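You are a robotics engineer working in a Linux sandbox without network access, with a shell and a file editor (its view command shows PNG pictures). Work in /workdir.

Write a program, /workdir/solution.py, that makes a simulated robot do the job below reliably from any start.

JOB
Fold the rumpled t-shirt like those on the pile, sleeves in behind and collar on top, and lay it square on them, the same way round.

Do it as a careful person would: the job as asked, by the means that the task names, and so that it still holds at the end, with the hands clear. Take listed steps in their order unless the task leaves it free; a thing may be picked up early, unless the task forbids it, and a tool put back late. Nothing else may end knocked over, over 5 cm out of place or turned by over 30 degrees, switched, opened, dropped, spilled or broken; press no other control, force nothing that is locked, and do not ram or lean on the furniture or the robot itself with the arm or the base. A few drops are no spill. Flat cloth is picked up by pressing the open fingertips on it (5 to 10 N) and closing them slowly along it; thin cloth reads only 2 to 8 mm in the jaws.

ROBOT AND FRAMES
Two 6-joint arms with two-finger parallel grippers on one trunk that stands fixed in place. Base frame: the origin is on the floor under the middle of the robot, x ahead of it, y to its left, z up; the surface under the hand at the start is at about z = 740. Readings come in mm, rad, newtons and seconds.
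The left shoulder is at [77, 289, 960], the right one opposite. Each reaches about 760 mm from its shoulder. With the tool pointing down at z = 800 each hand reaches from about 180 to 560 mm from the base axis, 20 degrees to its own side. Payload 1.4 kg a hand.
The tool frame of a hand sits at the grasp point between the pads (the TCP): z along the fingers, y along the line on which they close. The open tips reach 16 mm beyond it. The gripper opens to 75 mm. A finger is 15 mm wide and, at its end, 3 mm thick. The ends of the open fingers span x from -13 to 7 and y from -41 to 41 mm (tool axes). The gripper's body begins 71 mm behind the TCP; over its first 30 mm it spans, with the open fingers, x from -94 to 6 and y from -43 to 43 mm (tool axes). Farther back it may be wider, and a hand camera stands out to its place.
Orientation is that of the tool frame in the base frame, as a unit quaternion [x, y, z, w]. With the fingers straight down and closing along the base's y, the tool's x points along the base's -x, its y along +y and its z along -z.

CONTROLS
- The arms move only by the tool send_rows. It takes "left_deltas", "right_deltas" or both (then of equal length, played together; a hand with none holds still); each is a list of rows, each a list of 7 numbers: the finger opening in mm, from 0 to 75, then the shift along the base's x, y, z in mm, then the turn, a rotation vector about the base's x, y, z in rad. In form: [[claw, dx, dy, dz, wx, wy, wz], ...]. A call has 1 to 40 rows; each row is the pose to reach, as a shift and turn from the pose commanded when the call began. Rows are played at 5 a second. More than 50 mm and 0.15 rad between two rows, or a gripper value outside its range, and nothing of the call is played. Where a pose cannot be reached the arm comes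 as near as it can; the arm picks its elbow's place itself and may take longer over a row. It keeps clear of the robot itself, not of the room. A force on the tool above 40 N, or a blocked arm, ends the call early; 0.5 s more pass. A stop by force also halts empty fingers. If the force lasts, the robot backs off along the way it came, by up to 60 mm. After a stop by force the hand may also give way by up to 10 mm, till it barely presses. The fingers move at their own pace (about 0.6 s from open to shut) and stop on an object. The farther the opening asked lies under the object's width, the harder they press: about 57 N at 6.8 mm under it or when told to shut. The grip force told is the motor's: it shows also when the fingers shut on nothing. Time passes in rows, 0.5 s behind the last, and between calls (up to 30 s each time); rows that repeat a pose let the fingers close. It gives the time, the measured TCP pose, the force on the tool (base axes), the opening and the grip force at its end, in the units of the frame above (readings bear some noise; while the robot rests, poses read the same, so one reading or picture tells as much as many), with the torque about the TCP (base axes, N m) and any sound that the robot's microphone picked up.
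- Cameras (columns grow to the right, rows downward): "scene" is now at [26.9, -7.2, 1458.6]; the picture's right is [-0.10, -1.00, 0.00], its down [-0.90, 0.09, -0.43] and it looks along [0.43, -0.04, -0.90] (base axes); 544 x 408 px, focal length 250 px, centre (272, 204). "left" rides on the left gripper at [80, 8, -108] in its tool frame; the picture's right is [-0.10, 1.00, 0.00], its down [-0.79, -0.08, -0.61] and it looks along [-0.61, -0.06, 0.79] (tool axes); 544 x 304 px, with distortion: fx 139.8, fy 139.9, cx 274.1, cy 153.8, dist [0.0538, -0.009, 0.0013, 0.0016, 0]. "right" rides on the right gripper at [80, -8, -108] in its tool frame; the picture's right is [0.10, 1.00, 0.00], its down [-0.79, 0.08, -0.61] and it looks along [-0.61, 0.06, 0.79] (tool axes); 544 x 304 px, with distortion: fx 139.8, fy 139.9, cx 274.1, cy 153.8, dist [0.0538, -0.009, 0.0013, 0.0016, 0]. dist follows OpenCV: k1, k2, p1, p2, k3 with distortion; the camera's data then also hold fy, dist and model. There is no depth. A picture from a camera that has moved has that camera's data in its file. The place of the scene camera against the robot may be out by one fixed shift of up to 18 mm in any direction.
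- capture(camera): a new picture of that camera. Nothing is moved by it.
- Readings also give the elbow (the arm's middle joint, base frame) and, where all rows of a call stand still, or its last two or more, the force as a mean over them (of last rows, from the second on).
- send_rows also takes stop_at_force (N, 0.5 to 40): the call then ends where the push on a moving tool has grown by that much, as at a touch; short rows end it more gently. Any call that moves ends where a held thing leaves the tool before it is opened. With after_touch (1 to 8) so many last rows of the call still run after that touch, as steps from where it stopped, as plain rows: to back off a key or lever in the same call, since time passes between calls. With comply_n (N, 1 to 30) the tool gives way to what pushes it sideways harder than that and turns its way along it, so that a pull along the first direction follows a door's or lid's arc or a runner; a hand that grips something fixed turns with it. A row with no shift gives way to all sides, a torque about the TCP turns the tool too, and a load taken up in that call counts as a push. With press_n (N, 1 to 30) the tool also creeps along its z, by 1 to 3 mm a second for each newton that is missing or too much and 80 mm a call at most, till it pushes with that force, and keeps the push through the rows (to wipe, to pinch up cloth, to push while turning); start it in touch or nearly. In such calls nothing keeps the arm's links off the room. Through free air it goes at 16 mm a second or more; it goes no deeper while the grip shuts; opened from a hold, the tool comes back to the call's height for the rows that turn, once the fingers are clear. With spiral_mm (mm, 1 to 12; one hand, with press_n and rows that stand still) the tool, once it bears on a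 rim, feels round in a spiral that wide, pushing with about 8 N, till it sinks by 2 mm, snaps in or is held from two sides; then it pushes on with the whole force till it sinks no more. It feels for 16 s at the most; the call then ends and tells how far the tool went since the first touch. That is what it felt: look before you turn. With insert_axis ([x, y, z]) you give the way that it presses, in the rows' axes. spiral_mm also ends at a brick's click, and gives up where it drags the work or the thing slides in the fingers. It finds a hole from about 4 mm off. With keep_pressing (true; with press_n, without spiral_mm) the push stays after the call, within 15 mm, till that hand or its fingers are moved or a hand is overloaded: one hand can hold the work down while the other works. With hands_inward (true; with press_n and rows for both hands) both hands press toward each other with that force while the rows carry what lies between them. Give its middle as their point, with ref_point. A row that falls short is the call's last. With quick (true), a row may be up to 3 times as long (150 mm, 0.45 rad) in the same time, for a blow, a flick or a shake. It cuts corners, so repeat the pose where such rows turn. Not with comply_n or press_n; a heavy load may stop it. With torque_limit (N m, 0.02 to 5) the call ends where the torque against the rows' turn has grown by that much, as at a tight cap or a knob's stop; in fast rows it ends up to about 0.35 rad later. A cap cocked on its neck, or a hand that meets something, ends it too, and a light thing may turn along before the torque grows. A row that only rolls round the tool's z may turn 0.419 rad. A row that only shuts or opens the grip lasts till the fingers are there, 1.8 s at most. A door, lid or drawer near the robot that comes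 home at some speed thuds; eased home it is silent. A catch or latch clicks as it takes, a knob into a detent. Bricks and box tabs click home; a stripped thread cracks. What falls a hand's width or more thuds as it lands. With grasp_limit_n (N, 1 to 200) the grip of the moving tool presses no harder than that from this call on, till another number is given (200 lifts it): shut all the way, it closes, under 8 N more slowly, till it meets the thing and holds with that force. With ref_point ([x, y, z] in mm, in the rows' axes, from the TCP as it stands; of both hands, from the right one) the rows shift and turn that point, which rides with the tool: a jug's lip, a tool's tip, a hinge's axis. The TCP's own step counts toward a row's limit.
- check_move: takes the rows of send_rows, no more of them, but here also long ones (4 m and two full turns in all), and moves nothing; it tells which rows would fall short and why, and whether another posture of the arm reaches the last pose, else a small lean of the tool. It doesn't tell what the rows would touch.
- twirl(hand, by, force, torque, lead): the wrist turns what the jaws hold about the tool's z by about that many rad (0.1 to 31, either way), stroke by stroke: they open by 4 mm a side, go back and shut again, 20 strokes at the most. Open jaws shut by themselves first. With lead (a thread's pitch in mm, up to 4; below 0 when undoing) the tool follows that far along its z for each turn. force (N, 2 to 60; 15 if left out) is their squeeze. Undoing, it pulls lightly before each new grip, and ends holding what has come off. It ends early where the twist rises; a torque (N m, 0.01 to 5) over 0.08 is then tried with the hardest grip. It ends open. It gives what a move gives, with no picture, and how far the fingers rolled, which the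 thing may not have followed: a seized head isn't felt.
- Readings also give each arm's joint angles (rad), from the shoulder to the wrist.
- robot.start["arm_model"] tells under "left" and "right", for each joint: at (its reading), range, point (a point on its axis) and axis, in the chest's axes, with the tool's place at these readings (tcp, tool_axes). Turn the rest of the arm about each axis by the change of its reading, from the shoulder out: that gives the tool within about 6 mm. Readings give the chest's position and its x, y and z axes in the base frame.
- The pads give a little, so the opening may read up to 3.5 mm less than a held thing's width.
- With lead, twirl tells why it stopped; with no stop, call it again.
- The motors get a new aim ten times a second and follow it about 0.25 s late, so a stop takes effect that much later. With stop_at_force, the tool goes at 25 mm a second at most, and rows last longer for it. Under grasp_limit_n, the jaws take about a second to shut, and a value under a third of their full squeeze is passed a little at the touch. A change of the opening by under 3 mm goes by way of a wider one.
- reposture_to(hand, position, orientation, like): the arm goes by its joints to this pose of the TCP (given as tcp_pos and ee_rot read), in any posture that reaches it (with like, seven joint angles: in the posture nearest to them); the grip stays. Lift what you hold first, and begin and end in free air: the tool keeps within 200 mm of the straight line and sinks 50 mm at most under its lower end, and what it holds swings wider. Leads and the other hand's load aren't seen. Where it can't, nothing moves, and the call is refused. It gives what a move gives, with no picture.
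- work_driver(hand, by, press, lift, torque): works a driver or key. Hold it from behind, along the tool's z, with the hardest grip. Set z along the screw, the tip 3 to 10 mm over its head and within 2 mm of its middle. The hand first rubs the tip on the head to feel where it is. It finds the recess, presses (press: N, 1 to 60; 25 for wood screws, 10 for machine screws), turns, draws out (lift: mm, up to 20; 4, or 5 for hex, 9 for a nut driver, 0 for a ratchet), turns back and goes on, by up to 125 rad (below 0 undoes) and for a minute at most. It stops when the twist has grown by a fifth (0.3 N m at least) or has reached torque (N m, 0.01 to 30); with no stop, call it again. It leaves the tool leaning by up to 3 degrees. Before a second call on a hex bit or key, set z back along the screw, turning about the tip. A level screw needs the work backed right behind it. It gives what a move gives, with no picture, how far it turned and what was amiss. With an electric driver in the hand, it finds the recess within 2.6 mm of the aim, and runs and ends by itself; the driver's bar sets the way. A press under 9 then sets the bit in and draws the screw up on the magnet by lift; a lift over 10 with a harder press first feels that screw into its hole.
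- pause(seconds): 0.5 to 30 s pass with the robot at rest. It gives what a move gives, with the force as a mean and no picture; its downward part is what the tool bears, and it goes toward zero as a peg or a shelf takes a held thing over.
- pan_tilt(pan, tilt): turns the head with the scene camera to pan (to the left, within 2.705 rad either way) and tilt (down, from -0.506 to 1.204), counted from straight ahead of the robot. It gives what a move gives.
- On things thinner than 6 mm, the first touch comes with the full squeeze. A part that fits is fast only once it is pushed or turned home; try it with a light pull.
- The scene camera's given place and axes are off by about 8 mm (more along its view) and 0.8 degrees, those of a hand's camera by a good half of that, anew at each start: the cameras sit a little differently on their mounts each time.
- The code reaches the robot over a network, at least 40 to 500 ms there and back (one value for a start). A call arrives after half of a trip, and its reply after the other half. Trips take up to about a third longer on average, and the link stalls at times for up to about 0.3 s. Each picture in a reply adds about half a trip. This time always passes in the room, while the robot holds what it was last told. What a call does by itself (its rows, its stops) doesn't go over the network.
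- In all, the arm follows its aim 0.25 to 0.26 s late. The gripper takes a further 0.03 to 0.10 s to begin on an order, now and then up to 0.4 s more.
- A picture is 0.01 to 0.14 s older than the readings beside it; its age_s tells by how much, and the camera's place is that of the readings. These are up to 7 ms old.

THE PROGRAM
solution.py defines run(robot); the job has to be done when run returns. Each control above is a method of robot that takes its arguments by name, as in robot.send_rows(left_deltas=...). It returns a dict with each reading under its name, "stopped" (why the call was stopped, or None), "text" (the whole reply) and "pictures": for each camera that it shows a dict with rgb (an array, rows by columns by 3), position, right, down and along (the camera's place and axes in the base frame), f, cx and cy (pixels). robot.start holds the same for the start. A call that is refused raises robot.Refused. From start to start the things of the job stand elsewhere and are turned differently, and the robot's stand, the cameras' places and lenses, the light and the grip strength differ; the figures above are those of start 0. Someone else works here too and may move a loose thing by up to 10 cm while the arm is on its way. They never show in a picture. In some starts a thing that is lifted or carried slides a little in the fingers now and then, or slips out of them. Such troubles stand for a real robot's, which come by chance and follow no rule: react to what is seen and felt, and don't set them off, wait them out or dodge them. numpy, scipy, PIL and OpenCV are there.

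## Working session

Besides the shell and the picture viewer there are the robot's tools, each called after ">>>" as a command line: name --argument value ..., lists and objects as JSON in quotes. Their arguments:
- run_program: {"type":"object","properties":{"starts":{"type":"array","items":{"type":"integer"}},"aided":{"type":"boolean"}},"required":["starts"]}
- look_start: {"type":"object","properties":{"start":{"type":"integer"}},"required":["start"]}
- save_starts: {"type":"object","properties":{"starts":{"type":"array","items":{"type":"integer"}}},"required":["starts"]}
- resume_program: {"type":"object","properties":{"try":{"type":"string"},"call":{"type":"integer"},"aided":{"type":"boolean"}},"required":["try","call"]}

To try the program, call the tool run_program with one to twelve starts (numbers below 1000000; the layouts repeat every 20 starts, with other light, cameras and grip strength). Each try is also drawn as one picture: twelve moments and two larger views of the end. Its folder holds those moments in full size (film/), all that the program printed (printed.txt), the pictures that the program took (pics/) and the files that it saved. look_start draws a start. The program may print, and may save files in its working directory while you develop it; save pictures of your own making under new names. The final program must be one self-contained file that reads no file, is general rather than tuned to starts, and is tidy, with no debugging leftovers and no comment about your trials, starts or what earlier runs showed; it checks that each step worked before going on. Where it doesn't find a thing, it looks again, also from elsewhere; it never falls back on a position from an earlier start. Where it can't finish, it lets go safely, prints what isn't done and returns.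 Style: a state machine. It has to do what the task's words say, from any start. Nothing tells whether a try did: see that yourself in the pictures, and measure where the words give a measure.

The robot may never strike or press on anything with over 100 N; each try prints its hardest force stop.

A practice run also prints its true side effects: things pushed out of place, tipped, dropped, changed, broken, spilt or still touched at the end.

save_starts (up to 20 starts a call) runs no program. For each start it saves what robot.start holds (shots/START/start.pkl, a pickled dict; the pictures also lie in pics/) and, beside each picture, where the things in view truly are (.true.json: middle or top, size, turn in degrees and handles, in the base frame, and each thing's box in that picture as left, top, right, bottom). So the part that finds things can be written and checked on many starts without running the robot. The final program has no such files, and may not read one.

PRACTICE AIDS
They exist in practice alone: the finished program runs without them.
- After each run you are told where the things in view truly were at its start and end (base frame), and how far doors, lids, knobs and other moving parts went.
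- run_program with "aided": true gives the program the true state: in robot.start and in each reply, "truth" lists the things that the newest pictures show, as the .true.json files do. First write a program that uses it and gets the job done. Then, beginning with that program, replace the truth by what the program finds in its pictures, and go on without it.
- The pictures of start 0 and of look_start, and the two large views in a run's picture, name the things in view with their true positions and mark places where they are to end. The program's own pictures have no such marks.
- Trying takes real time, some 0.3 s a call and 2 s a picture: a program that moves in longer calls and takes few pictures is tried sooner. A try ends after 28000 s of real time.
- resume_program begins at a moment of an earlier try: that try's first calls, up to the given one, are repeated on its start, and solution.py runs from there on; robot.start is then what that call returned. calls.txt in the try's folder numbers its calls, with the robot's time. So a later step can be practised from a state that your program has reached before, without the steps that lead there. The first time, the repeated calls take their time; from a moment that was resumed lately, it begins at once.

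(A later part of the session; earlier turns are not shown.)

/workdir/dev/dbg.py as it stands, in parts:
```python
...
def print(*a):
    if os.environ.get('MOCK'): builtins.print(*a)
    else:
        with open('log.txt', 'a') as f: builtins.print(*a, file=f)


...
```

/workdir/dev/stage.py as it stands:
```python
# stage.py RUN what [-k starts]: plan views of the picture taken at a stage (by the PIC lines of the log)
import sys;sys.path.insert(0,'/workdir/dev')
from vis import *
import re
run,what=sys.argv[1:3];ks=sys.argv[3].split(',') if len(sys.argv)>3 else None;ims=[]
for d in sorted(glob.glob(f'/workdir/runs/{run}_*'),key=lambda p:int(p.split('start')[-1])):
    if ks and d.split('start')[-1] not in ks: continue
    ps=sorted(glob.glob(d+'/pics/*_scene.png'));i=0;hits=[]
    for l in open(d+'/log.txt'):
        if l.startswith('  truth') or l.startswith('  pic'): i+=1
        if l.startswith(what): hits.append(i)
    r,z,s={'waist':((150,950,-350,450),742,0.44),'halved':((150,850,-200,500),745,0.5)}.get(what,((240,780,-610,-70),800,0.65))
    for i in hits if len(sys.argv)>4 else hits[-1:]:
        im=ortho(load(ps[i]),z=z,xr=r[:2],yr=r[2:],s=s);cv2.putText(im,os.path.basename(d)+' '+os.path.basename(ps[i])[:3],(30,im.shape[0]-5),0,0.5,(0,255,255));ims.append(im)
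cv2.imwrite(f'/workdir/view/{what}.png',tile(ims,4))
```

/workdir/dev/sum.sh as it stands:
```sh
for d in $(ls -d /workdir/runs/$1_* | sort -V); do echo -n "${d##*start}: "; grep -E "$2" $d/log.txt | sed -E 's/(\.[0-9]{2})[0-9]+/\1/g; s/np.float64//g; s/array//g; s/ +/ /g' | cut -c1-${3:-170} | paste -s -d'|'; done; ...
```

>>> run_program --starts '[0,1,14,3,16,17,6,7,8,9,10,11]' --aided true

```text
start 0: the program ran to its end; ended at 124 s after 61 calls; force stops 0; side effects: shirt pile was pushed out of place; picture: runs/020_start0/film.png
truly, at the start (base frame, mm): blue t-shirt middle [454.0, 0.0, 753.0], its own corners (two of the hem, then the upper outer ends) [[685.0, 111.0, 742.0], [616.0, -321.0, 742.0], [287.0, -79.0, 741.0], [340.0, -78.0, 751.0]], the middle of its top edge [347.0, 169.0, 747.0], 46% lying open
truly, at the end (base frame, mm): blue t-shirt middle [548.0, -271.0, 794.0], its own corners (two of the hem, then the upper outer ends) [[614.0, -349.0, 781.0], [590.0, -378.0, 783.0], [640.0, -319.0, 796.0], [519.0, -296.0, 782.0]], the middle of its top edge [658.0, -427.0, 781.0], 28% lying open

start 1: the program ran to its end; ended at 164 s after 62 calls; force stops 0; side effects: shirt pile was pushed out of place; picture: runs/020_start1/film.png
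truly, at the start (base frame, mm): blue t-shirt middle [454.0, 5.0, 753.0], its own corners (two of the hem, then the upper outer ends) [[681.0, 125.0, 742.0], [627.0, -310.0, 742.0], [290.0, -80.0, 741.0], [342.0, -77.0, 751.0]], the middle of its top edge [340.0, 170.0, 747.0], 46% lying open
truly, at the end (base frame, mm): blue t-shirt middle [477.0, -288.0, 792.0], its own corners (two of the hem, then the upper outer ends) [[606.0, -365.0, 781.0], [529.0, -375.0, 791.0], [556.0, -299.0, 790.0], [486.0, -361.0, 780.0]], the middle of its top edge [584.0, -433.0, 781.0], 28% lying open; folded blue t-shirt middle [496.0, -309.0, 769.0], turned -139.0 degrees; folded blue t-shirt middle [489.0, -309.0, 749.0], turned -142.0 degrees

start 14: the program ran to its end; ended at 140 s after 61 calls; force stops 0; side effects: shirt pile was pushed out of place; picture: runs/020_start14/film.png
truly, at the start (base frame, mm): blue t-shirt middle [411.0, 14.0, 753.0], its own corners (two of the hem, then the upper outer ends) [[651.0, 105.0, 742.0], [544.0, -320.0, 742.0], [237.0, -50.0, 741.0], [290.0, -54.0, 751.0]], the middle of its top edge [318.0, 191.0, 747.0], 46% lying open
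truly, at the end (base frame, mm): blue t-shirt middle [490.0, -298.0, 795.0], its own corners (two of the hem, then the upper outer ends) [[508.0, -364.0, 781.0], [519.0, -411.0, 791.0], [568.0, -351.0, 791.0], [511.0, -329.0, 781.0]], the middle of its top edge [542.0, -471.0, 781.0], 27% lying open

start 3: the program ran to its end; ended at 157 s after 63 calls; force stops 0; side effects: shirt pile was pushed out of place; picture: runs/020_start3/film.png
truly, at the start (base frame, mm): blue t-shirt middle [385.0, 79.0, 753.0], its own corners (two of the hem, then the upper outer ends) [[630.0, 154.0, 742.0], [496.0, -263.0, 742.0], [208.0, 26.0, 741.0], [260.0, 20.0, 751.0]], the middle of its top edge [304.0, 262.0, 747.0], 46% lying open; folded blue t-shirt middle [393.0, -491.0, 769.0], turned -93.0 degrees
truly, at the end (base frame, mm): blue t-shirt middle [479.0, -345.0, 791.0], its own corners (two of the hem, then the upper outer ends) [[621.0, -454.0, 781.0], [483.0, -487.0, 782.0], [545.0, -369.0, 786.0], [485.0, -402.0, 780.0]], the middle of its top edge [537.0, -486.0, 785.0], 29% lying open; folded blue t-shirt middle [493.0, -353.0, 769.0], turned -150.0 degrees; folded blue t-shirt middle [480.0, -357.0, 749.0], turned -152.0 degrees

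start 16: the program ran to its end; ended at 129 s after 61 calls; force stops 0; side effects: shirt pile was pushed out of place; picture: runs/020_start16/film.png
truly, at the start (base frame, mm): blue t-shirt middle [448.0, 31.0, 753.0], its own corners (two of the hem, then the upper outer ends) [[671.0, 158.0, 742.0], [631.0, -278.0, 742.0], [286.0, -59.0, 741.0], [339.0, -54.0, 751.0]], the middle of its top edge [329.0, 192.0, 747.0], 46% lying open
truly, at the end (base frame, mm): blue t-shirt middle [504.0, -298.0, 798.0], its own corners (two of the hem, then the upper outer ends) [[518.0, -375.0, 788.0], [544.0, -345.0, 804.0], [581.0, -349.0, 802.0], [526.0, -369.0, 785.0]], the middle of its top edge [577.0, -471.0, 781.0], 29% lying open; folded blue t-shirt middle [512.0, -311.0, 769.0], turned -142.0 degrees

start 17: the program ran to its end; ended at 166 s after 70 calls; force stops 0; side effects: shirt pile was pushed out of place; picture: runs/020_start17/film.png
truly, at the start (base frame, mm): blue t-shirt middle [453.0, 25.0, 753.0], its own corners (two of the hem, then the upper outer ends) [[698.0, 103.0, 742.0], [569.0, -316.0, 742.0], [277.0, -30.0, 741.0], [329.0, -37.0, 751.0]], the middle of its top edge [370.0, 207.0, 747.0], 46% lying open
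truly, at the end (base frame, mm): blue t-shirt middle [438.0, -292.0, 794.0], its own corners (two of the hem, then the upper outer ends) [[453.0, -376.0, 787.0], [424.0, -412.0, 792.0], [470.0, -363.0, 787.0], [434.0, -369.0, 780.0]], the middle of its top edge [483.0, -467.0, 781.0], 27% lying open; folded blue t-shirt middle [488.0, -339.0, 769.0], turned -148.0 degrees; folded blue t-shirt middle [476.0, -342.0, 749.0], turned -151.0 degrees

start 6: the program ran to its end; ended at 146 s after 61 calls; force stops 0; side effects: shirt pile was pushed out of place; picture: runs/020_start6/film.png
truly, at the start (base frame, mm): blue t-shirt middle [374.0, 7.0, 753.0], its own corners (two of the hem, then the upper outer ends) [[605.0, 119.0, 742.0], [537.0, -314.0, 742.0], [207.0, -73.0, 741.0], [260.0, -71.0, 751.0]], the middle of its top edge [266.0, 175.0, 747.0], 46% lying open; folded blue t-shirt middle [422.0, -524.0, 769.0], turned -87.0 degrees; folded blue t-shirt middle [427.0, -530.0, 749.0], turned -90.0 degrees
truly, at the end (base frame, mm): blue t-shirt middle [461.0, -314.0, 796.0], its own corners (two of the hem, then the upper outer ends) [[544.0, -425.0, 782.0], [484.0, -423.0, 785.0], [521.0, -370.0, 800.0], [484.0, -363.0, 780.0]], the middle of its top edge [562.0, -454.0, 781.0], 26% lying open; folded blue t-shirt middle [483.0, -331.0, 769.0], turned -145.0 degrees; folded blue t-shirt middle [473.0, -333.0, 749.0], turned -148.0 degrees

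start 7: the program ran to its end; ended at 139 s after 61 calls; force stops 0; side effects: shirt pile was pushed out of place; picture: runs/020_start7/film.png
truly, at the start (base frame, mm): blue t-shirt middle [475.0, 52.0, 753.0], its own corners (two of the hem, then the upper outer ends) [[710.0, 153.0, 742.0], [624.0, -276.0, 742.0], [305.0, -21.0, 741.0], [357.0, -22.0, 751.0]], the middle of its top edge [374.0, 224.0, 747.0], 45% lying open
truly, at the end (base frame, mm): blue t-shirt middle [539.0, -299.0, 796.0], its own corners (two of the hem, then the upper outer ends) [[578.0, -374.0, 785.0], [564.0, -390.0, 787.0], [632.0, -332.0, 789.0], [545.0, -377.0, 780.0]], the middle of its top edge [602.0, -472.0, 781.0], 28% lying open

start 8: the program ran to its end; ended at 154 s after 61 calls; force stops 0; side effects: shirt pile was pushed out of place; picture: runs/020_start8/film.png
truly, at the start (base frame, mm): blue t-shirt middle [445.0, 0.0, 753.0], its own corners (two of the hem, then the upper outer ends) [[680.0, 104.0, 742.0], [597.0, -326.0, 742.0], [276.0, -74.0, 741.0], [328.0, -74.0, 751.0]], the middle of its top edge [343.0, 172.0, 747.0], 45% lying open
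truly, at the end (base frame, mm): blue t-shirt middle [489.0, -361.0, 797.0], its own corners (two of the hem, then the upper outer ends) [[463.0, -427.0, 781.0], [497.0, -475.0, 796.0], [548.0, -406.0, 804.0], [536.0, -451.0, 780.0]], the middle of its top edge [562.0, -528.0, 781.0], 27% lying open; folded blue t-shirt middle [521.0, -370.0, 769.0], turned -147.0 degrees

start 9: the program ran to its end; ended at 131 s after 61 calls; force stops 0; side effects: shirt pile was pushed out of place; picture: runs/020_start9/film.png
truly, at the start (base frame, mm): blue t-shirt middle [395.0, 51.0, 753.0], its own corners (two of the hem, then the upper outer ends) [[626.0, 163.0, 742.0], [557.0, -270.0, 742.0], [228.0, -28.0, 741.0], [281.0, -27.0, 751.0]], the middle of its top edge [287.0, 220.0, 747.0], 46% lying open
truly, at the end (base frame, mm): blue t-shirt middle [484.0, -377.0, 793.0], its own corners (two of the hem, then the upper outer ends) [[627.0, -491.0, 788.0], [435.0, -534.0, 758.0], [413.0, -483.0, 801.0], [540.0, -446.0, 780.0]], the middle of its top edge [602.0, -497.0, 791.0], 28% lying open; folded blue t-shirt middle [516.0, -373.0, 769.0], turned -145.0 degrees; folded blue t-shirt middle [504.0, -376.0, 749.0], turned -147.0 degrees

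start 10: the program ran to its end; ended at 215 s after 81 calls; force stops 0; side effects: none; picture: runs/020_start10/film.png
truly, at the start (base frame, mm): blue t-shirt middle [377.0, 112.0, 753.0], its own corners (two of the hem, then the upper outer ends) [[596.0, 245.0, 742.0], [569.0, -192.0, 742.0], [218.0, 16.0, 741.0], [270.0, 23.0, 751.0]], the middle of its top edge [253.0, 269.0, 747.0], 45% lying open; folded blue t-shirt middle [419.0, -412.0, 769.0], turned -96.0 degrees
truly, at the end (base frame, mm): blue t-shirt middle [389.0, -401.0, 794.0], its own corners (two of the hem, then the upper outer ends) [[467.0, -407.0, 789.0], [491.0, -404.0, 788.0], [464.0, -397.0, 797.0], [470.0, -393.0, 780.0]], the middle of its top edge [568.0, -472.0, 781.0], 29% lying open; folded blue t-shirt middle [444.0, -412.0, 769.0], turned -98.0 degrees; folded blue t-shirt middle [447.0, -413.0, 749.0], turned -102.0 degrees

start 11: the program ran to its end; ended at 169 s after 65 calls; force stops 0; side effects: shirt pile was pushed out of place; picture: runs/020_start11/film.png
truly, at the start (base frame, mm): blue t-shirt middle [431.0, 34.0, 753.0], its own corners (two of the hem, then the upper outer ends) [[674.0, 115.0, 742.0], [550.0, -306.0, 742.0], [255.0, -23.0, 741.0], [307.0, -28.0, 751.0]], the middle of its top edge [346.0, 215.0, 747.0], 46% lying open; folded blue t-shirt middle [467.0, -554.0, 769.0], turned -89.0 degrees; folded blue t-shirt middle [473.0, -562.0, 749.0], turned -92.0 degrees
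truly, at the end (base frame, mm): blue t-shirt middle [475.0, -319.0, 797.0], its own corners (two of the hem, then the upper outer ends) [[484.0, -391.0, 781.0], [516.0, -434.0, 792.0], [518.0, -430.0, 780.0], [473.0, -339.0, 780.0]], the middle of its top edge [588.0, -459.0, 781.0], 27% lying open; folded blue t-shirt middle [523.0, -357.0, 769.0], turned -148.0 degrees
```

```bash
cd /workdir && sh dev/sum.sh 020 "VAR|FAIL|NOTE|^waist|^halved|PACKET|FINAL" 220; python3 dev/stage.py 020 halved; python3 dev/stage.py 020 FINAL
```

```text
0: VAR {'lean': 0.6, 'opl': 66, 'sweep': 10, 'flat': 0, 'tight': 8, 'low': 325, 'ru': 0, 'hs': 190, 'back': False}|waist [244.5 -18. ] 0.03 1.5 {'left': 221.0, 'right': 220.0} 277 [422.7 -2.4]|halved [438.1 316. ] -1.37 stray 1.7 print 146 tips [356.1 368.5] seams [227.0, 254.0] sh 335.0|PACKET Packet(far=([ 8.1, -8.4]), beyond=([-7.3, 12.1, -7.8, 2.4]), creases=5.21, shift=([10.2, 7. ]))|FINAL Packet(far=([ 8.1, -9.1]), beyond=([-9. , 12.1, 1.5, 3. ]), creases=5.01, shift=([11.6, 2. ]))
1: VAR {'lean': 0.6, 'opl': 66, 'sweep': 25, 'flat': 0, 'tight': 8, 'low': 345, 'ru': 0, 'hs': 190, 'back': False}|waist [237.6 -11. ] 0.04 2.0 {'left': 222.0, 'right': 252.0} 288 [433.4 -15.3]| NOTE ['stopped in row 13 (right hand): the held thing left the tool; the commanded pose is now the measured one']|halved [435.8 322.6] -1.36 stray 1.5 print 136 tips [332.7 350.7] seams [238.0, 254.0] sh 323.0|PACKET Packet(far=([-2.7, 2.9]), beyond=([-23.6, 5.4, -1. , 2.3]), creases=3.63, shift=([6.4, 3.7]))| NOTE ['left hand out of reach, approached as far as the arm can: row 5 (row 5: the arm is stretched; short by 6.0 mm and 0.0 rad)']|FINAL Packet(far=([-3.7, 2.9]), beyond=([-25.1, 5. , 4.8, 8.5]), creases=4.05, shift=([3.7, 1.6]))
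3: VAR {'lean': 0.6, 'opl': 66, 'sweep': 25, 'flat': 1, 'tight': 8, 'low': 325, 'ru': 0, 'hs': 190, 'back': False}|waist [255.8 -1. ] 0.07 1.8 {'left': 184.0, 'right': 254.0} 283 [429. -44.7]| NOTE ['stopped in row 14 (left hand): the held thing left the tool; the commanded pose is now the measured one']|halved [450. 336.3] -1.42 stray 2.1 print 138 tips [324. 336.3] seams [203.0, 260.0] sh 337.0| NOTE ['stopped in row 13 (left hand): the held thing left the tool; the commanded pose is now the measured one']|PACKET Packet(far=([1.5, 1. ]), beyond=([-14.5, 3.8, -2.8, 9.1]), creases=6.81, shift=([-11.6, -1.1]))|FINAL Packet(far=([0.6, 1.3]), beyond=([-17.2, 3.6, 2.3, 18.9]), creases=8.23, shift=([-10.2, -10.1]))
6: VAR {'lean': 0.6, 'opl': 66, 'sweep': 10, 'flat': 1, 'tight': 8, 'low': 325, 'ru': 0, 'hs': 120, 'back': False}|waist [269.1 -1. ] 0.06 1.8 {'left': 211.0, 'right': 237.0} 284 [429.5 -31.2]|halved [434.6 322.3] -1.35 stray 1.7 print 157 tips [347.9 363.6] seams [244.0, 221.0] sh 317.0|PACKET Packet(far=([-14.3, -14.3]), beyond=([-32.8, -8. , -5.8, 0.2]), creases=11.82, shift=([ 7.3, -12.4]))|FINAL Packet(far=([-13.3, -14.5]), beyond=([-34.9, -6.8, -0.7, 9.7]), creases=16.55, shift=([ 4.7, -11. ]))
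7: VAR {'lean': 0.6, 'opl': 66, 'sweep': 25, 'flat': 1, 'tight': 8, 'low': 345, 'ru': 0, 'hs': 120, 'back': False}| NOTE ['left hand out of reach, approached as far as the arm can: row 9 (row 9: the arm is stretched; short by 0.0 mm and 0.0 rad)']|waist [261.7 10. ] 0.05 2.0 {'left': 218.0, 'right': 254.0} 287 [432.1 -23. ]|halved [460.6 346. ] -1.36 stray 1.3 print 154 tips [326.4 322.7] seams [223.0, 264.0] sh 297.0|PACKET Packet(far=([ 6.6, -0.4]), beyond=([-21.4, 8.5, -0.3, 4. ]), creases=9.83, shift=([39.3, 14.2]))|FINAL Packet(far=([ 7.7, -1.5]), beyond=([-23. , 8.5, 8.9, 3.7]), creases=10.47, shift=([41.9, 8.8]))
8: VAR {'lean': 0.6, 'opl': 66, 'sweep': 10, 'flat': 0, 'tight': 8, 'low': 365, 'ru': 0, 'hs': 120, 'back': False}|waist [245.5 8. ] -0.0 2.4 {'left': 193.0, 'right': 244.0} 292 [437. -49.3]|halved [440. 360.8] -1.41 stray 2.3 print 160 tips [318.4 319.7] seams [224.0, 247.0] sh 299.0|PACKET Packet(far=([-22.7, -12.4]), beyond=([-11.7, -11.9, -4.8, 25. ]), creases=5.98, shift=([ 49.4, -24.6]))|FINAL Packet(far=([-22.4, -12.8]), beyond=([-13.1, -12. , 0.7, 33.8]), creases=5.99, shift=([ 47. , -27.2]))
9: VAR {'lean': 0.6, 'opl': 66, 'sweep': 25, 'flat': 0, 'tight': 8, 'low': 325, 'ru': 0, 'hs': 120, 'back': False}|waist [273.4 92. ] 0.02 2.0 {'left': 197.0, 'right': 233.0} 300 [445.2 -49.2]|halved [427.1 359.5] -1.4 stray 1.2 print 128 tips [340.3 347.2] seams [263.0, 217.0] sh 344.0|PACKET Packet(far=([-22.9, -13.5]), beyond=([ -3.8, -11.9, -10.1, 24.6]), creases=6.66, shift=([ 9.3, 21.4]))|FINAL Packet(far=([-23.2, -14. ]), beyond=([ -6.6, -12.6, -1.4, 30.1]), creases=7.44, shift=([ 3.8, 11.6]))
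10: VAR {'lean': 0.6, 'opl': 66, 'sweep': 10, 'flat': 1, 'tight': 8, 'low': 345, 'ru': 0, 'hs': 120, 'back': True}|waist [274.6 81. ] 0.06 1.9 {'left': 202.0, 'right': 230.0} 271 [416.8 12.6]|halved [457.5 332.3] -1.28 stray 3.4 print 148 tips [304.5 334.5] seams [198.0, 241.0] sh 307.0|PACKET Packet(far=([ 10.8, -14.3]), beyond=([-45. , 15.1, 17.7, 2.2]), creases=16.23, shift=([ 1. , -16.6]))|FINAL Packet(far=([ 10.4, -14.1]), beyond=([-46.7, 15.9, 19.4, 25.2]), creases=15.10, shift=([ 1.2, -24.8]))
11: VAR {'lean': 0.6, 'opl': 66, 'sweep': 25, 'flat': 1, 'tight': 8, 'low': 365, 'ru': 0, 'hs': 120, 'back': False}|waist [253.3 15. ] 0.04 1.6 {'left': 208.0, 'right': 251.0} 274 [419.8 -35.8]|halved [455.8 341. ] -1.41 stray 2.2 print 139 tips [282.5 322.9] seams [250.0, 244.0] sh 304.0|PACKET Packet(far=([-21.1, -11.3]), beyond=([-45.7, -10.7, 1.2, 24.6]), creases=7.53, shift=([-3.6, -6.8]))|FINAL Packet(far=([-22. , -11.9]), beyond=([-45.7, -11.1, 1.2, 46.4]), creases=9.28, shift=([ -4.1, -15.1]))
14: VAR {'lean': 0.6, 'opl': 66, 'sweep': 10, 'flat': 1, 'tight': 8, 'low': 365, 'ru': 0, 'hs': 190, 'back': False}|waist [260.8 0. ] 0.01 2.6 {'left': 200.0, 'right': 219.0} 294 [439.4 -20.3]|halved [454.2 326.4] -1.3 stray 2.6 print 149 tips [302.9 312. ] seams [187.0, 260.0] sh 309.0|PACKET Packet(far=([ -1.2, -13. ]), beyond=([-35.6, 7.4, 15.6, 9.5]), creases=11.67, shift=([-65.7, -25. ]))|FINAL Packet(far=([ 0.3, -13. ]), beyond=([-43.5, 7.4, 14.2, 21.9]), creases=11.85, shift=([ 10. , -28.1]))
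16: VAR {'lean': 0.6, 'opl': 66, 'sweep': 10, 'flat': 0, 'tight': 8, 'low': 345, 'ru': 0, 'hs': 190, 'back': False}|waist [249.1 -7. ] 0.02 1.3 {'left': 214.0, 'right': 234.0} 300 [448.9 -29.5]|halved [435.8 329. ] -1.4 stray 1.5 print 142 tips [358.5 362.6] seams [244.0, 253.0] sh 330.0|PACKET Packet(far=([ -6.4, -10.1]), beyond=([-1.6, -3.5, -6.9, 7. ]), creases=11.02, shift=([ 38.9, -11. ]))|FINAL Packet(far=([ -6.4, -10.9]), beyond=([-3.1, -3.5, 3. , 13.5]), creases=12.33, shift=([ 35.2, -22. ]))
17: VAR {'lean': 0.6, 'opl': 66, 'sweep': 25, 'flat': 0, 'tight': 8, 'low': 365, 'ru': 0, 'hs': 190, 'back': False}| NOTE ['left hand out of reach, approached as far as the arm can: row 14 (row 14: the arm is stretched; short by 0.0 mm and 0.0 rad)']|waist [261.9 -14. ] -0.0 1.6 {'left': 202.0, 'right': 235.0} 279 [424.3 -36.8]|halved [451.8 306.2] -1.35 stray 5.5 print 132 tips [300.3 294.1] seams [216.0, 238.0] sh 268.0|PACKET Packet(far=([-19.4, -12. ]), beyond=([-44.1, -10.7, 11. , 19.6]), creases=6.77, shift=([-8.1, -9.5]))|FINAL Packet(far=([-20. , -12.2]), beyond=([-45.1, -11.4, 14.3, 34. ]), creases=6.90, shift=([ -9.6, -17.6]))
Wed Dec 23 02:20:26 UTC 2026
```

View /workdir/view/halved.png

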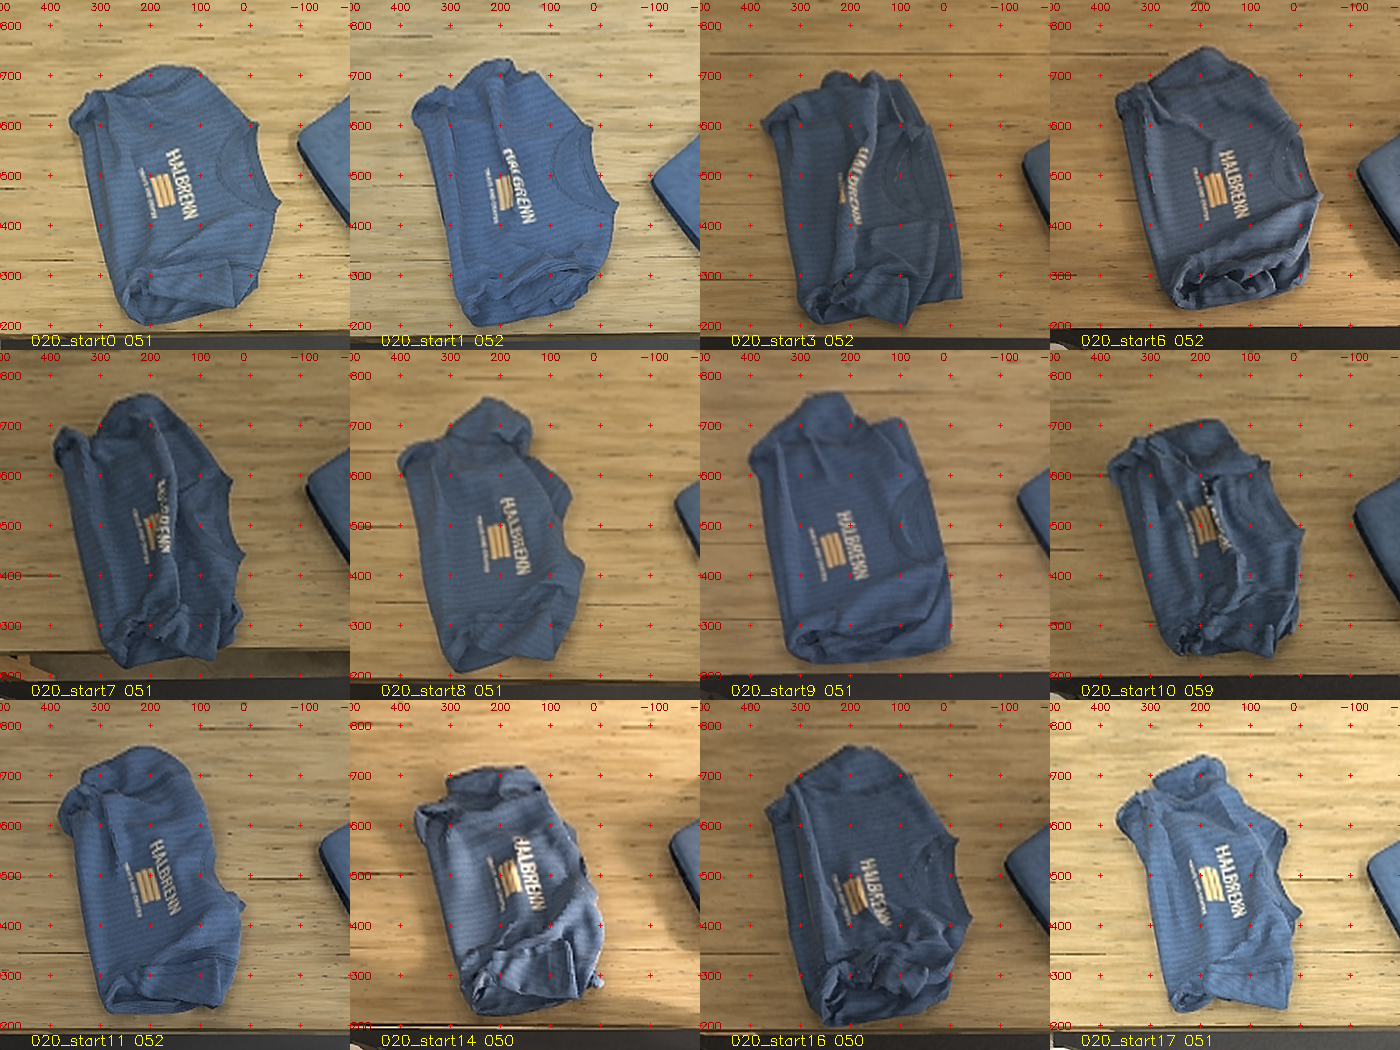

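View /workdir/view/FINAL.png

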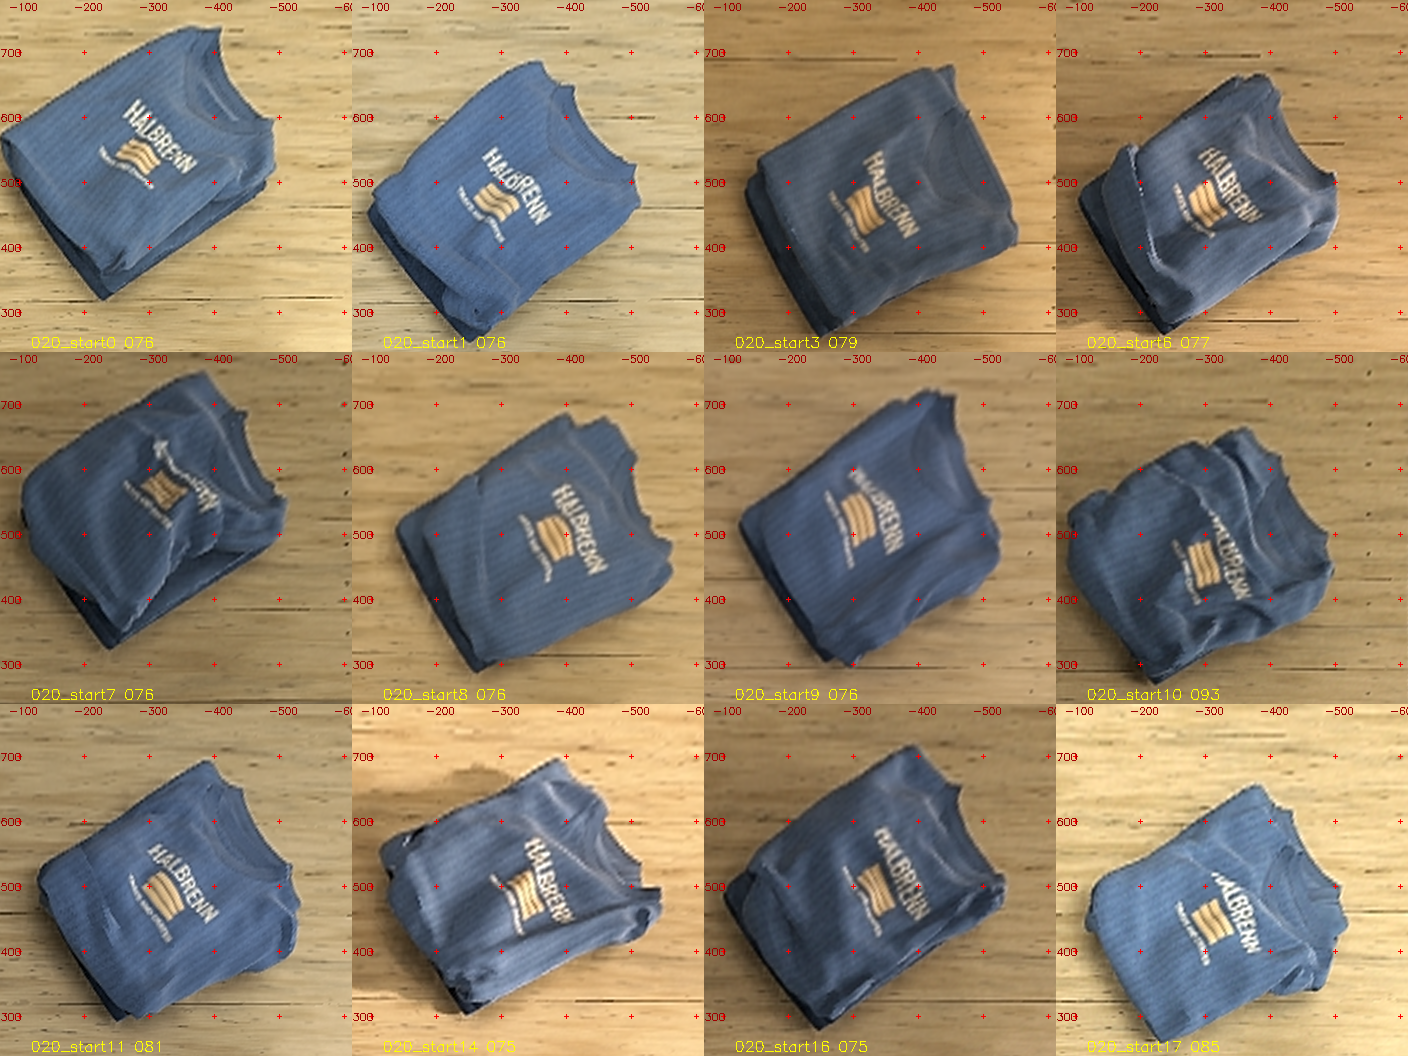

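```bash
cd /workdir && ls runs/020_start3/film; cat runs/020_start3/calls.txt | cut -c1-110 | sed -n 20,45p; grep -E "truth|hang" runs/020_start3/log.txt | cut -c1-200; ls dev; python3 -c "import mujoco" ; python3 -c "import numba"; which gcc g++ cc clang
```

```text
00_0s.png
01_10s.png
02_26s.png
03_40s.png
04_57s.png
05_71s.png
06_91s.png
07_97s.png
08_122s.png
09_130s.png
10_156s.png
11_157s.png
20 40.0 s capture
21 44.1 s send_rows
22 44.5 s capture
23 44.9 s capture
24 45.4 s capture
25 47.2 s send_rows
26 57.0 s send_rows
27 58.2 s send_rows
28 59.4 s send_rows
29 65.9 s send_rows
30 71.4 s send_rows
31 73.7 s send_rows
32 75.1 s send_rows
33 77.3 s send_rows
34 80.9 s send_rows
35 81.2 s capture
36 85.8 s send_rows
37 90.8 s send_rows
38 91.8 s send_rows
39 93.4 s send_rows
40 96.9 s send_rows
41 97.2 s capture
42 102.3 s send_rows
43 102.6 s capture
44 103.1 s capture
45 103.6 s capture
  truth [[630, 154, 742], [496, -263, 742], [208, 26, 741], [260, 20, 751]] neck [304, 262, 747] top 791.0
  truth [[630, 154, 742], [496, -263, 742], [208, 26, 741], [260, 20, 751]] neck [304, 262, 747] top 791.0
  truth [[287, 220, 747], [301, -226, 750], [760, -195, 744], [728, 195, 743]] neck [587, -49, 742] top 784.0
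  truth [[287, 220, 747], [301, -226, 750], [760, -195, 744], [728, 195, 743]] neck [587, -49, 742] top 784.0
hang l [ 623 -159 1180] err [-2  0 -5] F [-5  3 -1] open 3.6 45.0
hang r [ 282 -254 1180] err [ 2 -1  1] F [ 1  2 -1] open 3.0 48.0
hang span 353.94778759367506
  truth [[676, 99, 742], [260, -29, 742], [268, 77, 754], [681, 225, 741]] neck [497, 48, 746] top 811.0
  truth [[676, 99, 742], [260, -29, 742], [268, 77, 754], [681, 225, 741]] neck [497, 48, 746] top 811.0
  truth [[676, 99, 742], [260, -29, 742], [268, 77, 754], [681, 225, 741]] neck [497, 48, 746] top 811.0
  truth [[668, 91, 742], [352, 25, 742], [289, 75, 771], [680, 219, 744]] neck [458, 37, 747] top 836.0
hang l [ 343 -263 1289] err [ 0  2 -5] F [ 0  0 -1] open 3.4 52.5
hang r [ 472 -483 1289] err [-2  0 -2] F [-4  5 -6] open 5.5 52.2
  truth [[621, -454, 781], [481, -490, 788], [545, -368, 787], [485, -402, 780]] neck [536, -486, 785] top 830.0
  truth [[621, -454, 781], [483, -487, 782], [545, -369, 786], [485, -402, 780]] neck [537, -486, 785] top 819.0
arms.py
dbg.py
e.py
e007.py
e014.py
e015.py
e017.py
job.py
job018.py
job019.py
kin.py
last.py
lib0.py
mk.sh
mock.py
ops.py
ops014.py
ops017.py
shapes.py
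shapes017.py
shapes018.py
sheet.py
sight.py
sight017.py
stage.py
sum.sh
t_9.py
t_col.py
t_fing.py
t_heap.py
t_pile.py
t_pr.py
t_reg.py
t_side.py
vis.pyTraceback (most recent call last):
  File "<string>", line 1, in <module>
    import numba
ModuleNotFoundError: No module named 'numba'
which: no gcc in (/usr/local/sbin:/usr/local/bin:/usr/sbin:/usr/bin:/sbin:/bin)
which: no g++ in (/usr/local/sbin:/usr/local/bin:/usr/sbin:/usr/bin:/sbin:/bin)
which: no cc in (/usr/local/sbin:/usr/local/bin:/usr/sbin:/usr/bin:/sbin:/bin)
which: no clang in (/usr/local/sbin:/usr/local/bin:/usr/sbin:/usr/bin:/sbin:/bin)
```

```bash
cd /workdir && python3 -c "import mujoco; print(mujoco.__version__)"; nproc; free -g | head -2; for k in 0 1 3 6 7 8 9 10 11 14 16 17; do echo $k $(ls runs/020_start$k/film | tr '\n' ' ') '|' $(sed -n 28,32p runs/020_start$k/calls.txt | awk '{print $2}' | tr '\n' ' '); done
```

```text
3.10.0
2
               total        used        free      shared  buff/cache   available
Mem:               3           0           3           0           0           3
0 00_0s.png 01_9s.png 02_30s.png 03_36s.png 04_47s.png 05_67s.png 06_73s.png 07_88s.png 08_99s.png 09_108s.png 10_123s.png 11_124s.png | 54.7 60.0 66.6 67.8 69.8
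1 00_0s.png 01_11s.png 02_33s.png 03_46s.png 04_54s.png 05_81s.png 06_98s.png 07_114s.png 08_119s.png 09_135s.png 10_163s.png 11_164s.png | 74.5 81.1 87.0 89.5 91.2
3 00_0s.png 01_10s.png 02_26s.png 03_40s.png 04_57s.png 05_71s.png 06_91s.png 07_97s.png 08_122s.png 09_130s.png 10_156s.png 11_157s.png | 59.4 65.9 71.4 73.7 75.1
6 00_0s.png 01_10s.png 02_28s.png 03_42s.png 04_58s.png 05_74s.png 06_88s.png 07_103s.png 08_116s.png 09_126s.png 10_140s.png 11_146s.png | 66.1 73.6 80.7 82.4 84.5
7 00_0s.png 01_9s.png 02_30s.png 03_36s.png 04_49s.png 05_71s.png 06_78s.png 07_92s.png 08_112s.png 09_123s.png 10_139s.png 11_139s.png | 57.0 64.3 71.0 72.3 74.3
8 00_0s.png 01_11s.png 02_27s.png 03_42s.png 04_52s.png 05_80s.png 06_90s.png 07_106s.png 08_124s.png 09_136s.png 10_153s.png 11_154s.png | 72.2 79.6 81.9 83.4 85.7
9 00_0s.png 01_9s.png 02_31s.png 03_37s.png 04_49s.png 05_70s.png 06_76s.png 07_90s.png 08_106s.png 09_116s.png 10_131s.png 11_131s.png | 55.9 63.4 69.7 70.9 72.9
10 00_0s.png 01_11s.png 02_39s.png 03_51s.png 04_80s.png 05_95s.png 06_104s.png 07_120s.png 08_150s.png 09_176s.png 10_197s.png 11_215s.png | 72.1 79.6 82.1 83.6 85.8
11 00_0s.png 01_10s.png 02_30s.png 03_42s.png 04_62s.png 05_78s.png 06_92s.png 07_108s.png 08_126s.png 09_143s.png 10_168s.png 11_169s.png | 70.0 77.7 84.6 86.0 88.3
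14 00_0s.png 01_9s.png 02_31s.png 03_36s.png 04_57s.png 05_70s.png 06_89s.png 07_94s.png 08_111s.png 09_120s.png 10_134s.png 11_140s.png | 64.6 70.0 72.4 73.8 75.8
16 00_0s.png 01_9s.png 02_30s.png 03_36s.png 04_51s.png 05_64s.png 06_82s.png 07_88s.png 08_100s.png 09_109s.png 10_123s.png 11_129s.png | 58.5 64.1 66.6 67.8 69.8
17 00_0s.png 01_9s.png 02_29s.png 03_41s.png 04_58s.png 05_76s.png 06_89s.png 07_99s.png 08_119s.png 09_139s.png 10_163s.png 11_166s.png | 59.0 65.3 70.8 72.8 74.1
```

```bash
cd /workdir && python3 -c "
from PIL import Image,ImageDraw
fs=['1/film/05_81s','16/film/05_64s','14/film/05_70s','6/film/05_74s','8/film/05_80s','10/film/04_80s','11/film/05_78s','3/film/05_71s','0/film/05_67s']
ims=[Image.open('runs/020_start'+f+'.png').convert('RGB') for f in fs];print(ims[0].size)
w,h=ims[0].size;s=560/w
S=Image.new('RGB',(3*560,3*int(h*s)))
for i,m in enumerate(ims):
    m=m.resize((560,int(h*s)));ImageDraw.Draw(m).text((5,25),fs[i],fill='red');S.paste(m,(i%3*560,i//3*int(h*s)))
S.save('view/a.png')"
```

```text
(640, 400)
```

View /workdir/view/a.png

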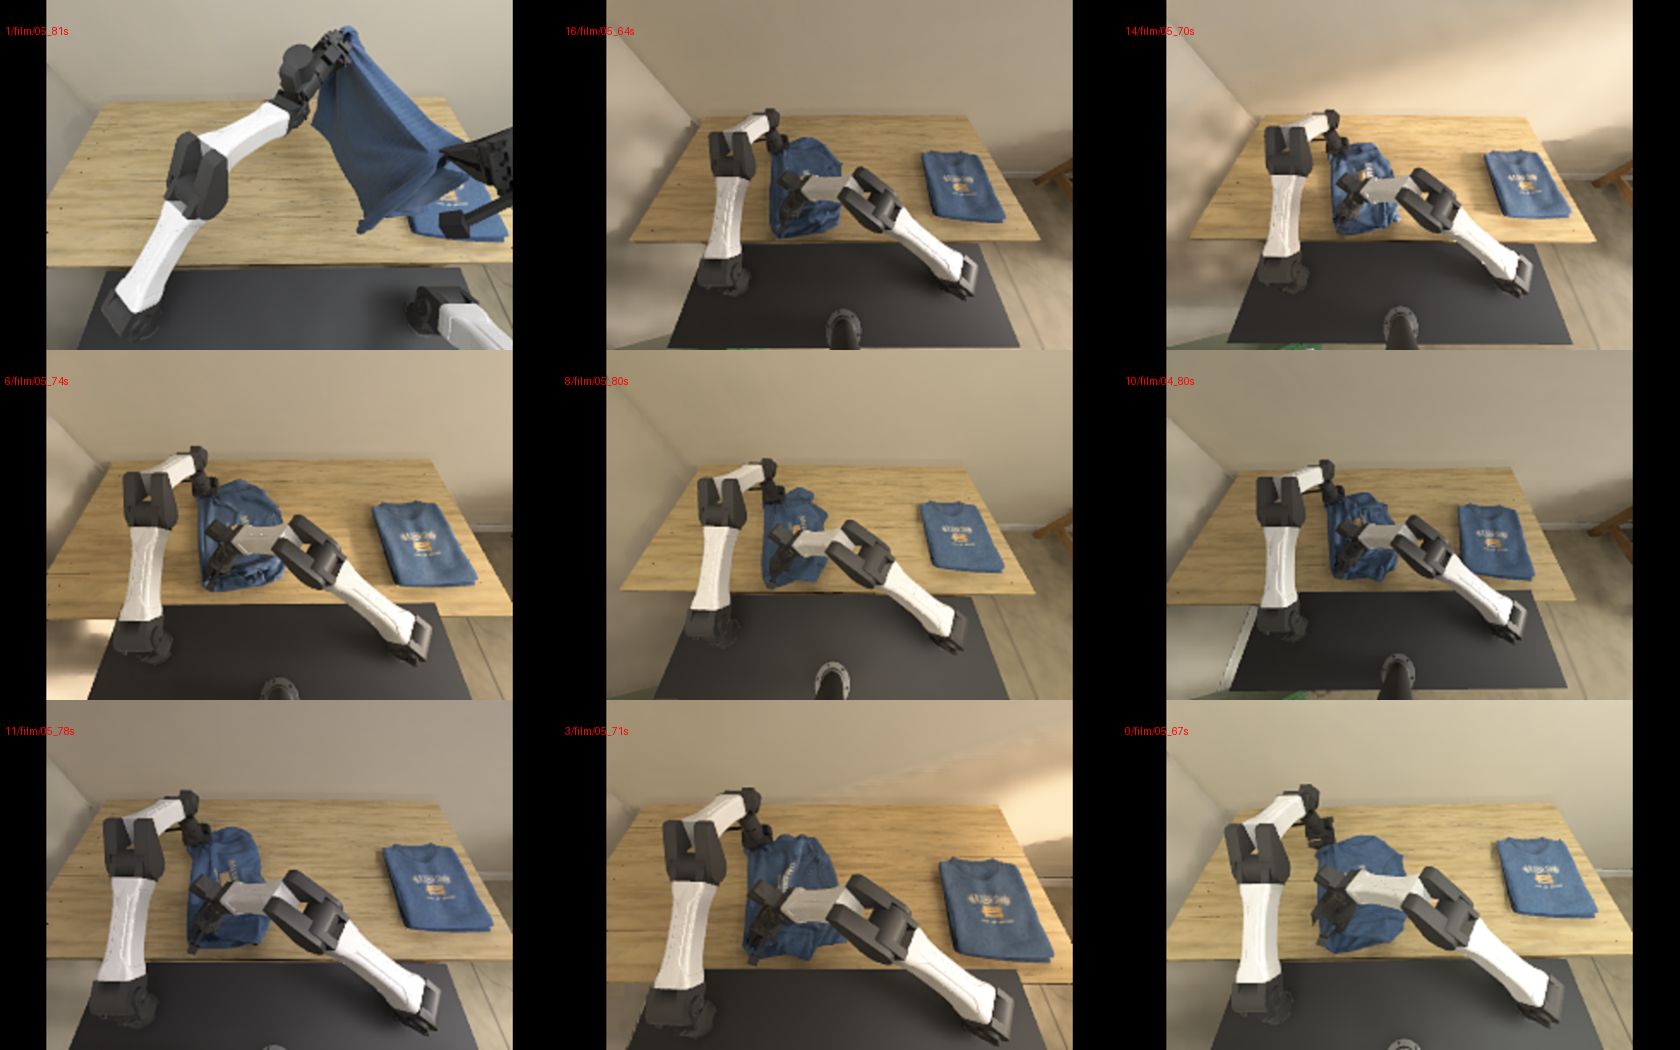

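```bash
cd /workdir && for r in 019 020; do sh dev/sum.sh $r "^waist|hang span|^halved" 220 | sed -E 's/waist \[[^]]*\]//; s/halved \[[^]]*\]//'; done; grep -E "reg|^press|^closed|^up" runs/020_start3/log.txt | head -24; python3 dev/stage.py 020 waist
```

```text
0:  0.05 2.5 {'left': 209.0, 'right': 229.0} 266 [411.9 3.1]|hang span 365.00| -1.16 stray 3.3 print 155 tips [303.5 335.4] seams [205.0, 239.0] sh 291.0
1:  0.04 1.6 {'left': 224.0, 'right': 242.0} 283 [428.7 -7.6]|hang span 384.62| -1.22 stray 1.9 print 152 tips [321.8 356.1] seams [230.0, 253.0] sh 334.0
3:  0.06 4.0 {'left': 188.0, 'right': 253.0} 280 None|hang span 360.02| -1.29 stray 1.5 print 149 tips [332.3 349.2] seams [233.0, 239.0] sh 319.0
6:  0.04 2.3 {'left': 230.0, 'right': 227.0} 256 [401.8 16.1]|hang span 394.42| -1.24 stray 0.6 print 152 tips [341.5 369.3] seams [215.0, 257.0] sh 341.0
7:  0.07 2.4 {'left': 212.0, 'right': 245.0} 280 None|hang span 383.81| -1.24 stray 2.0 print 159 tips [359.7 372.8] seams [270.0, 242.0] sh 343.0
8:  0.02 2.0 {'left': 204.0, 'right': 243.0} 280 None|hang span 379.73| -1.11 stray 3.3 print 126 tips [334.1 314.2] seams [245.0, 235.0] sh 295.0
9:  0.01 2.6 {'left': 204.0, 'right': 243.0} 280 None|hang span 368.02| -1.29 stray 1.6 print 163 tips [374.1 370.3] seams [248.0, 230.0] sh 346.0
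10:  0.04 1.8 {'left': 198.0, 'right': 227.0} 280 None|hang span 354.73| -1.19 stray 4.2 print 137 tips [300.7 332.2] seams [182.0, 266.0] sh 313.0
11:  0.02 1.2 {'left': 218.0, 'right': 237.0} 280 None|hang span 385.37| -1.33 stray 1.4 print 142 tips [355.1 369.9] seams [248.0, 246.0] sh 341.0
14:  0.04 3.5 {'left': 207.0, 'right': 239.0} 280 None|hang span 378.27| -1.29 stray 1.6 print 159 tips [309. 366.3] seams [222.0, 245.0] sh 337.0
16:  -0.02 1.3 {'left': 233.0, 'right': 233.0} 280 None|hang span 390.83| -1.26 stray 1.6 print 174 tips [350.6 370.6] seams [226.0, 263.0] sh 348.0
17:  0.02 1.5 {'left': 218.0, 'right': 246.0} 280 None|hang span 393.20| -1.25 stray 1.4 print 126 tips [299.2 318.1] seams [237.0, 228.0] sh 297.0
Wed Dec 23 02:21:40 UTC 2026
0:  0.03 1.5 {'left': 221.0, 'right': 220.0} 277 [422.7 -2.4]|hang span 369.12| -1.37 stray 1.7 print 146 tips [356.1 368.5] seams [227.0, 254.0] sh 335.0
1:  0.04 2.0 {'left': 222.0, 'right': 252.0} 288 [433.4 -15.3]|hang span 389.73| -1.36 stray 1.5 print 136 tips [332.7 350.7] seams [238.0, 254.0] sh 323.0
3:  0.07 1.8 {'left': 184.0, 'right': 254.0} 283 [429. -44.7]|hang span 353.94| -1.42 stray 2.1 print 138 tips [324. 336.3] seams [203.0, 260.0] sh 337.0
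6:  0.06 1.8 {'left': 211.0, 'right': 237.0} 284 [429.5 -31.2]|hang span 376.81| -1.35 stray 1.7 print 157 tips [347.9 363.6] seams [244.0, 221.0] sh 317.0
7:  0.05 2.0 {'left': 218.0, 'right': 254.0} 287 [432.1 -23. ]|hang span 391.01| -1.36 stray 1.3 print 154 tips [326.4 322.7] seams [223.0, 264.0] sh 297.0
8:  -0.0 2.4 {'left': 193.0, 'right': 244.0} 292 [437. -49.3]|hang span 366.70| -1.41 stray 2.3 print 160 tips [318.4 319.7] seams [224.0, 247.0] sh 299.0
9:  0.02 2.0 {'left': 197.0, 'right': 233.0} 300 [445.2 -49.2]|hang span 358.13| -1.4 stray 1.2 print 128 tips [340.3 347.2] seams [263.0, 217.0] sh 344.0
10:  0.06 1.9 {'left': 202.0, 'right': 230.0} 271 [416.8 12.6]|hang span 358.82| -1.28 stray 3.4 print 148 tips [304.5 334.5] seams [198.0, 241.0] sh 307.0
11:  0.04 1.6 {'left': 208.0, 'right': 251.0} 274 [419.8 -35.8]|hang span 376.04| -1.41 stray 2.2 print 139 tips [282.5 322.9] seams [250.0, 244.0] sh 304.0
14:  0.01 2.6 {'left': 200.0, 'right': 219.0} 294 [439.4 -20.3]|hang span 350.05| -1.3 stray 2.6 print 149 tips [302.9 312. ] seams [187.0, 260.0] sh 309.0
16:  0.02 1.3 {'left': 214.0, 'right': 234.0} 300 [448.9 -29.5]|hang span 372.36| -1.4 stray 1.5 print 142 tips [358.5 362.6] seams [244.0, 253.0] sh 330.0
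17:  -0.0 1.6 {'left': 202.0, 'right': 235.0} 279 [424.3 -36.8]|hang span 373.76| -1.35 stray 5.5 print 132 tips [300.3 294.1] seams [216.0, 238.0] sh 268.0
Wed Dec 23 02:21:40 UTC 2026
  reg l [0. 0.] [-7.5  9.9] 1.0
  reg r [-5.6  8.2] [ 1.4 -1.9] 1.0
press l [625 114 749] err [-1  2  3] F [-6  1  2] open 60.0 0.0
press r [ 500 -229  749] err [-2  0  3] F [-1  0  1] open 60.0 0.0
closed l [640 105 750] err [0 0 0] F [-9  3  9] open 3.6 52.0
closed r [ 498 -227  740] err [0 0 0] F [2 1 9] open 3.6 52.0
up l [625 114 775] err [ -5   2 -15] F [ 4 -2 -1] open 3.6 52.1
up r [ 500 -229  775] err [  2   1 -10] F [ 1  0 -2] open 3.6 51.6
  reg l [-4.2  7.6] [-6.5 17. ] 1.0
  reg r [-0.3  2.7] [-2.6 -2.2] 1.0
  reg l [-5.7 11.1] [-2.  15.9] 1.0
  reg r [-1.3 -0.5] [-0.7 -3.2] 1.0
press l [542 155 749] err [-11   7  -5] F [4 0 9] open 59.7 0.0
press r [ 557 -190  749] err [-1 -4 -3] F [1 0 0] open 59.9 0.1
closed l [532 157 743] err [0 0 0] F [ 6 -2  3] open 3.6 45.2
closed r [ 561 -189  742] err [0 0 0] F [1 0 2] open 3.0 47.7
up l [542 155 775] err [-1 -1 -6] F [ 1  0 -2] open 3.6 44.6
up r [ 557 -190  775] err [ 2  0 -5] F [ 1  0 -2] open 3.0 46.9
  reg l [-6.8 12.4] [-2.3 12.9] 0.7
  reg r [-1.2  3.2] [-5.4  7.3] 1.0
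press l [324 279 749] err [-5  0  1] F [-2  1 12] open 66.3 0.1
press r [361  35 749] err [-1 -3  0] F [0 0 2] open 75.0 0.0
closed l [329 266 750] err [0 0 0] F [0 1 6] open 6.3 10.5
closed r [362  45 743] err [0 0 0] F [1 0 2] open 6.5 32.0
```

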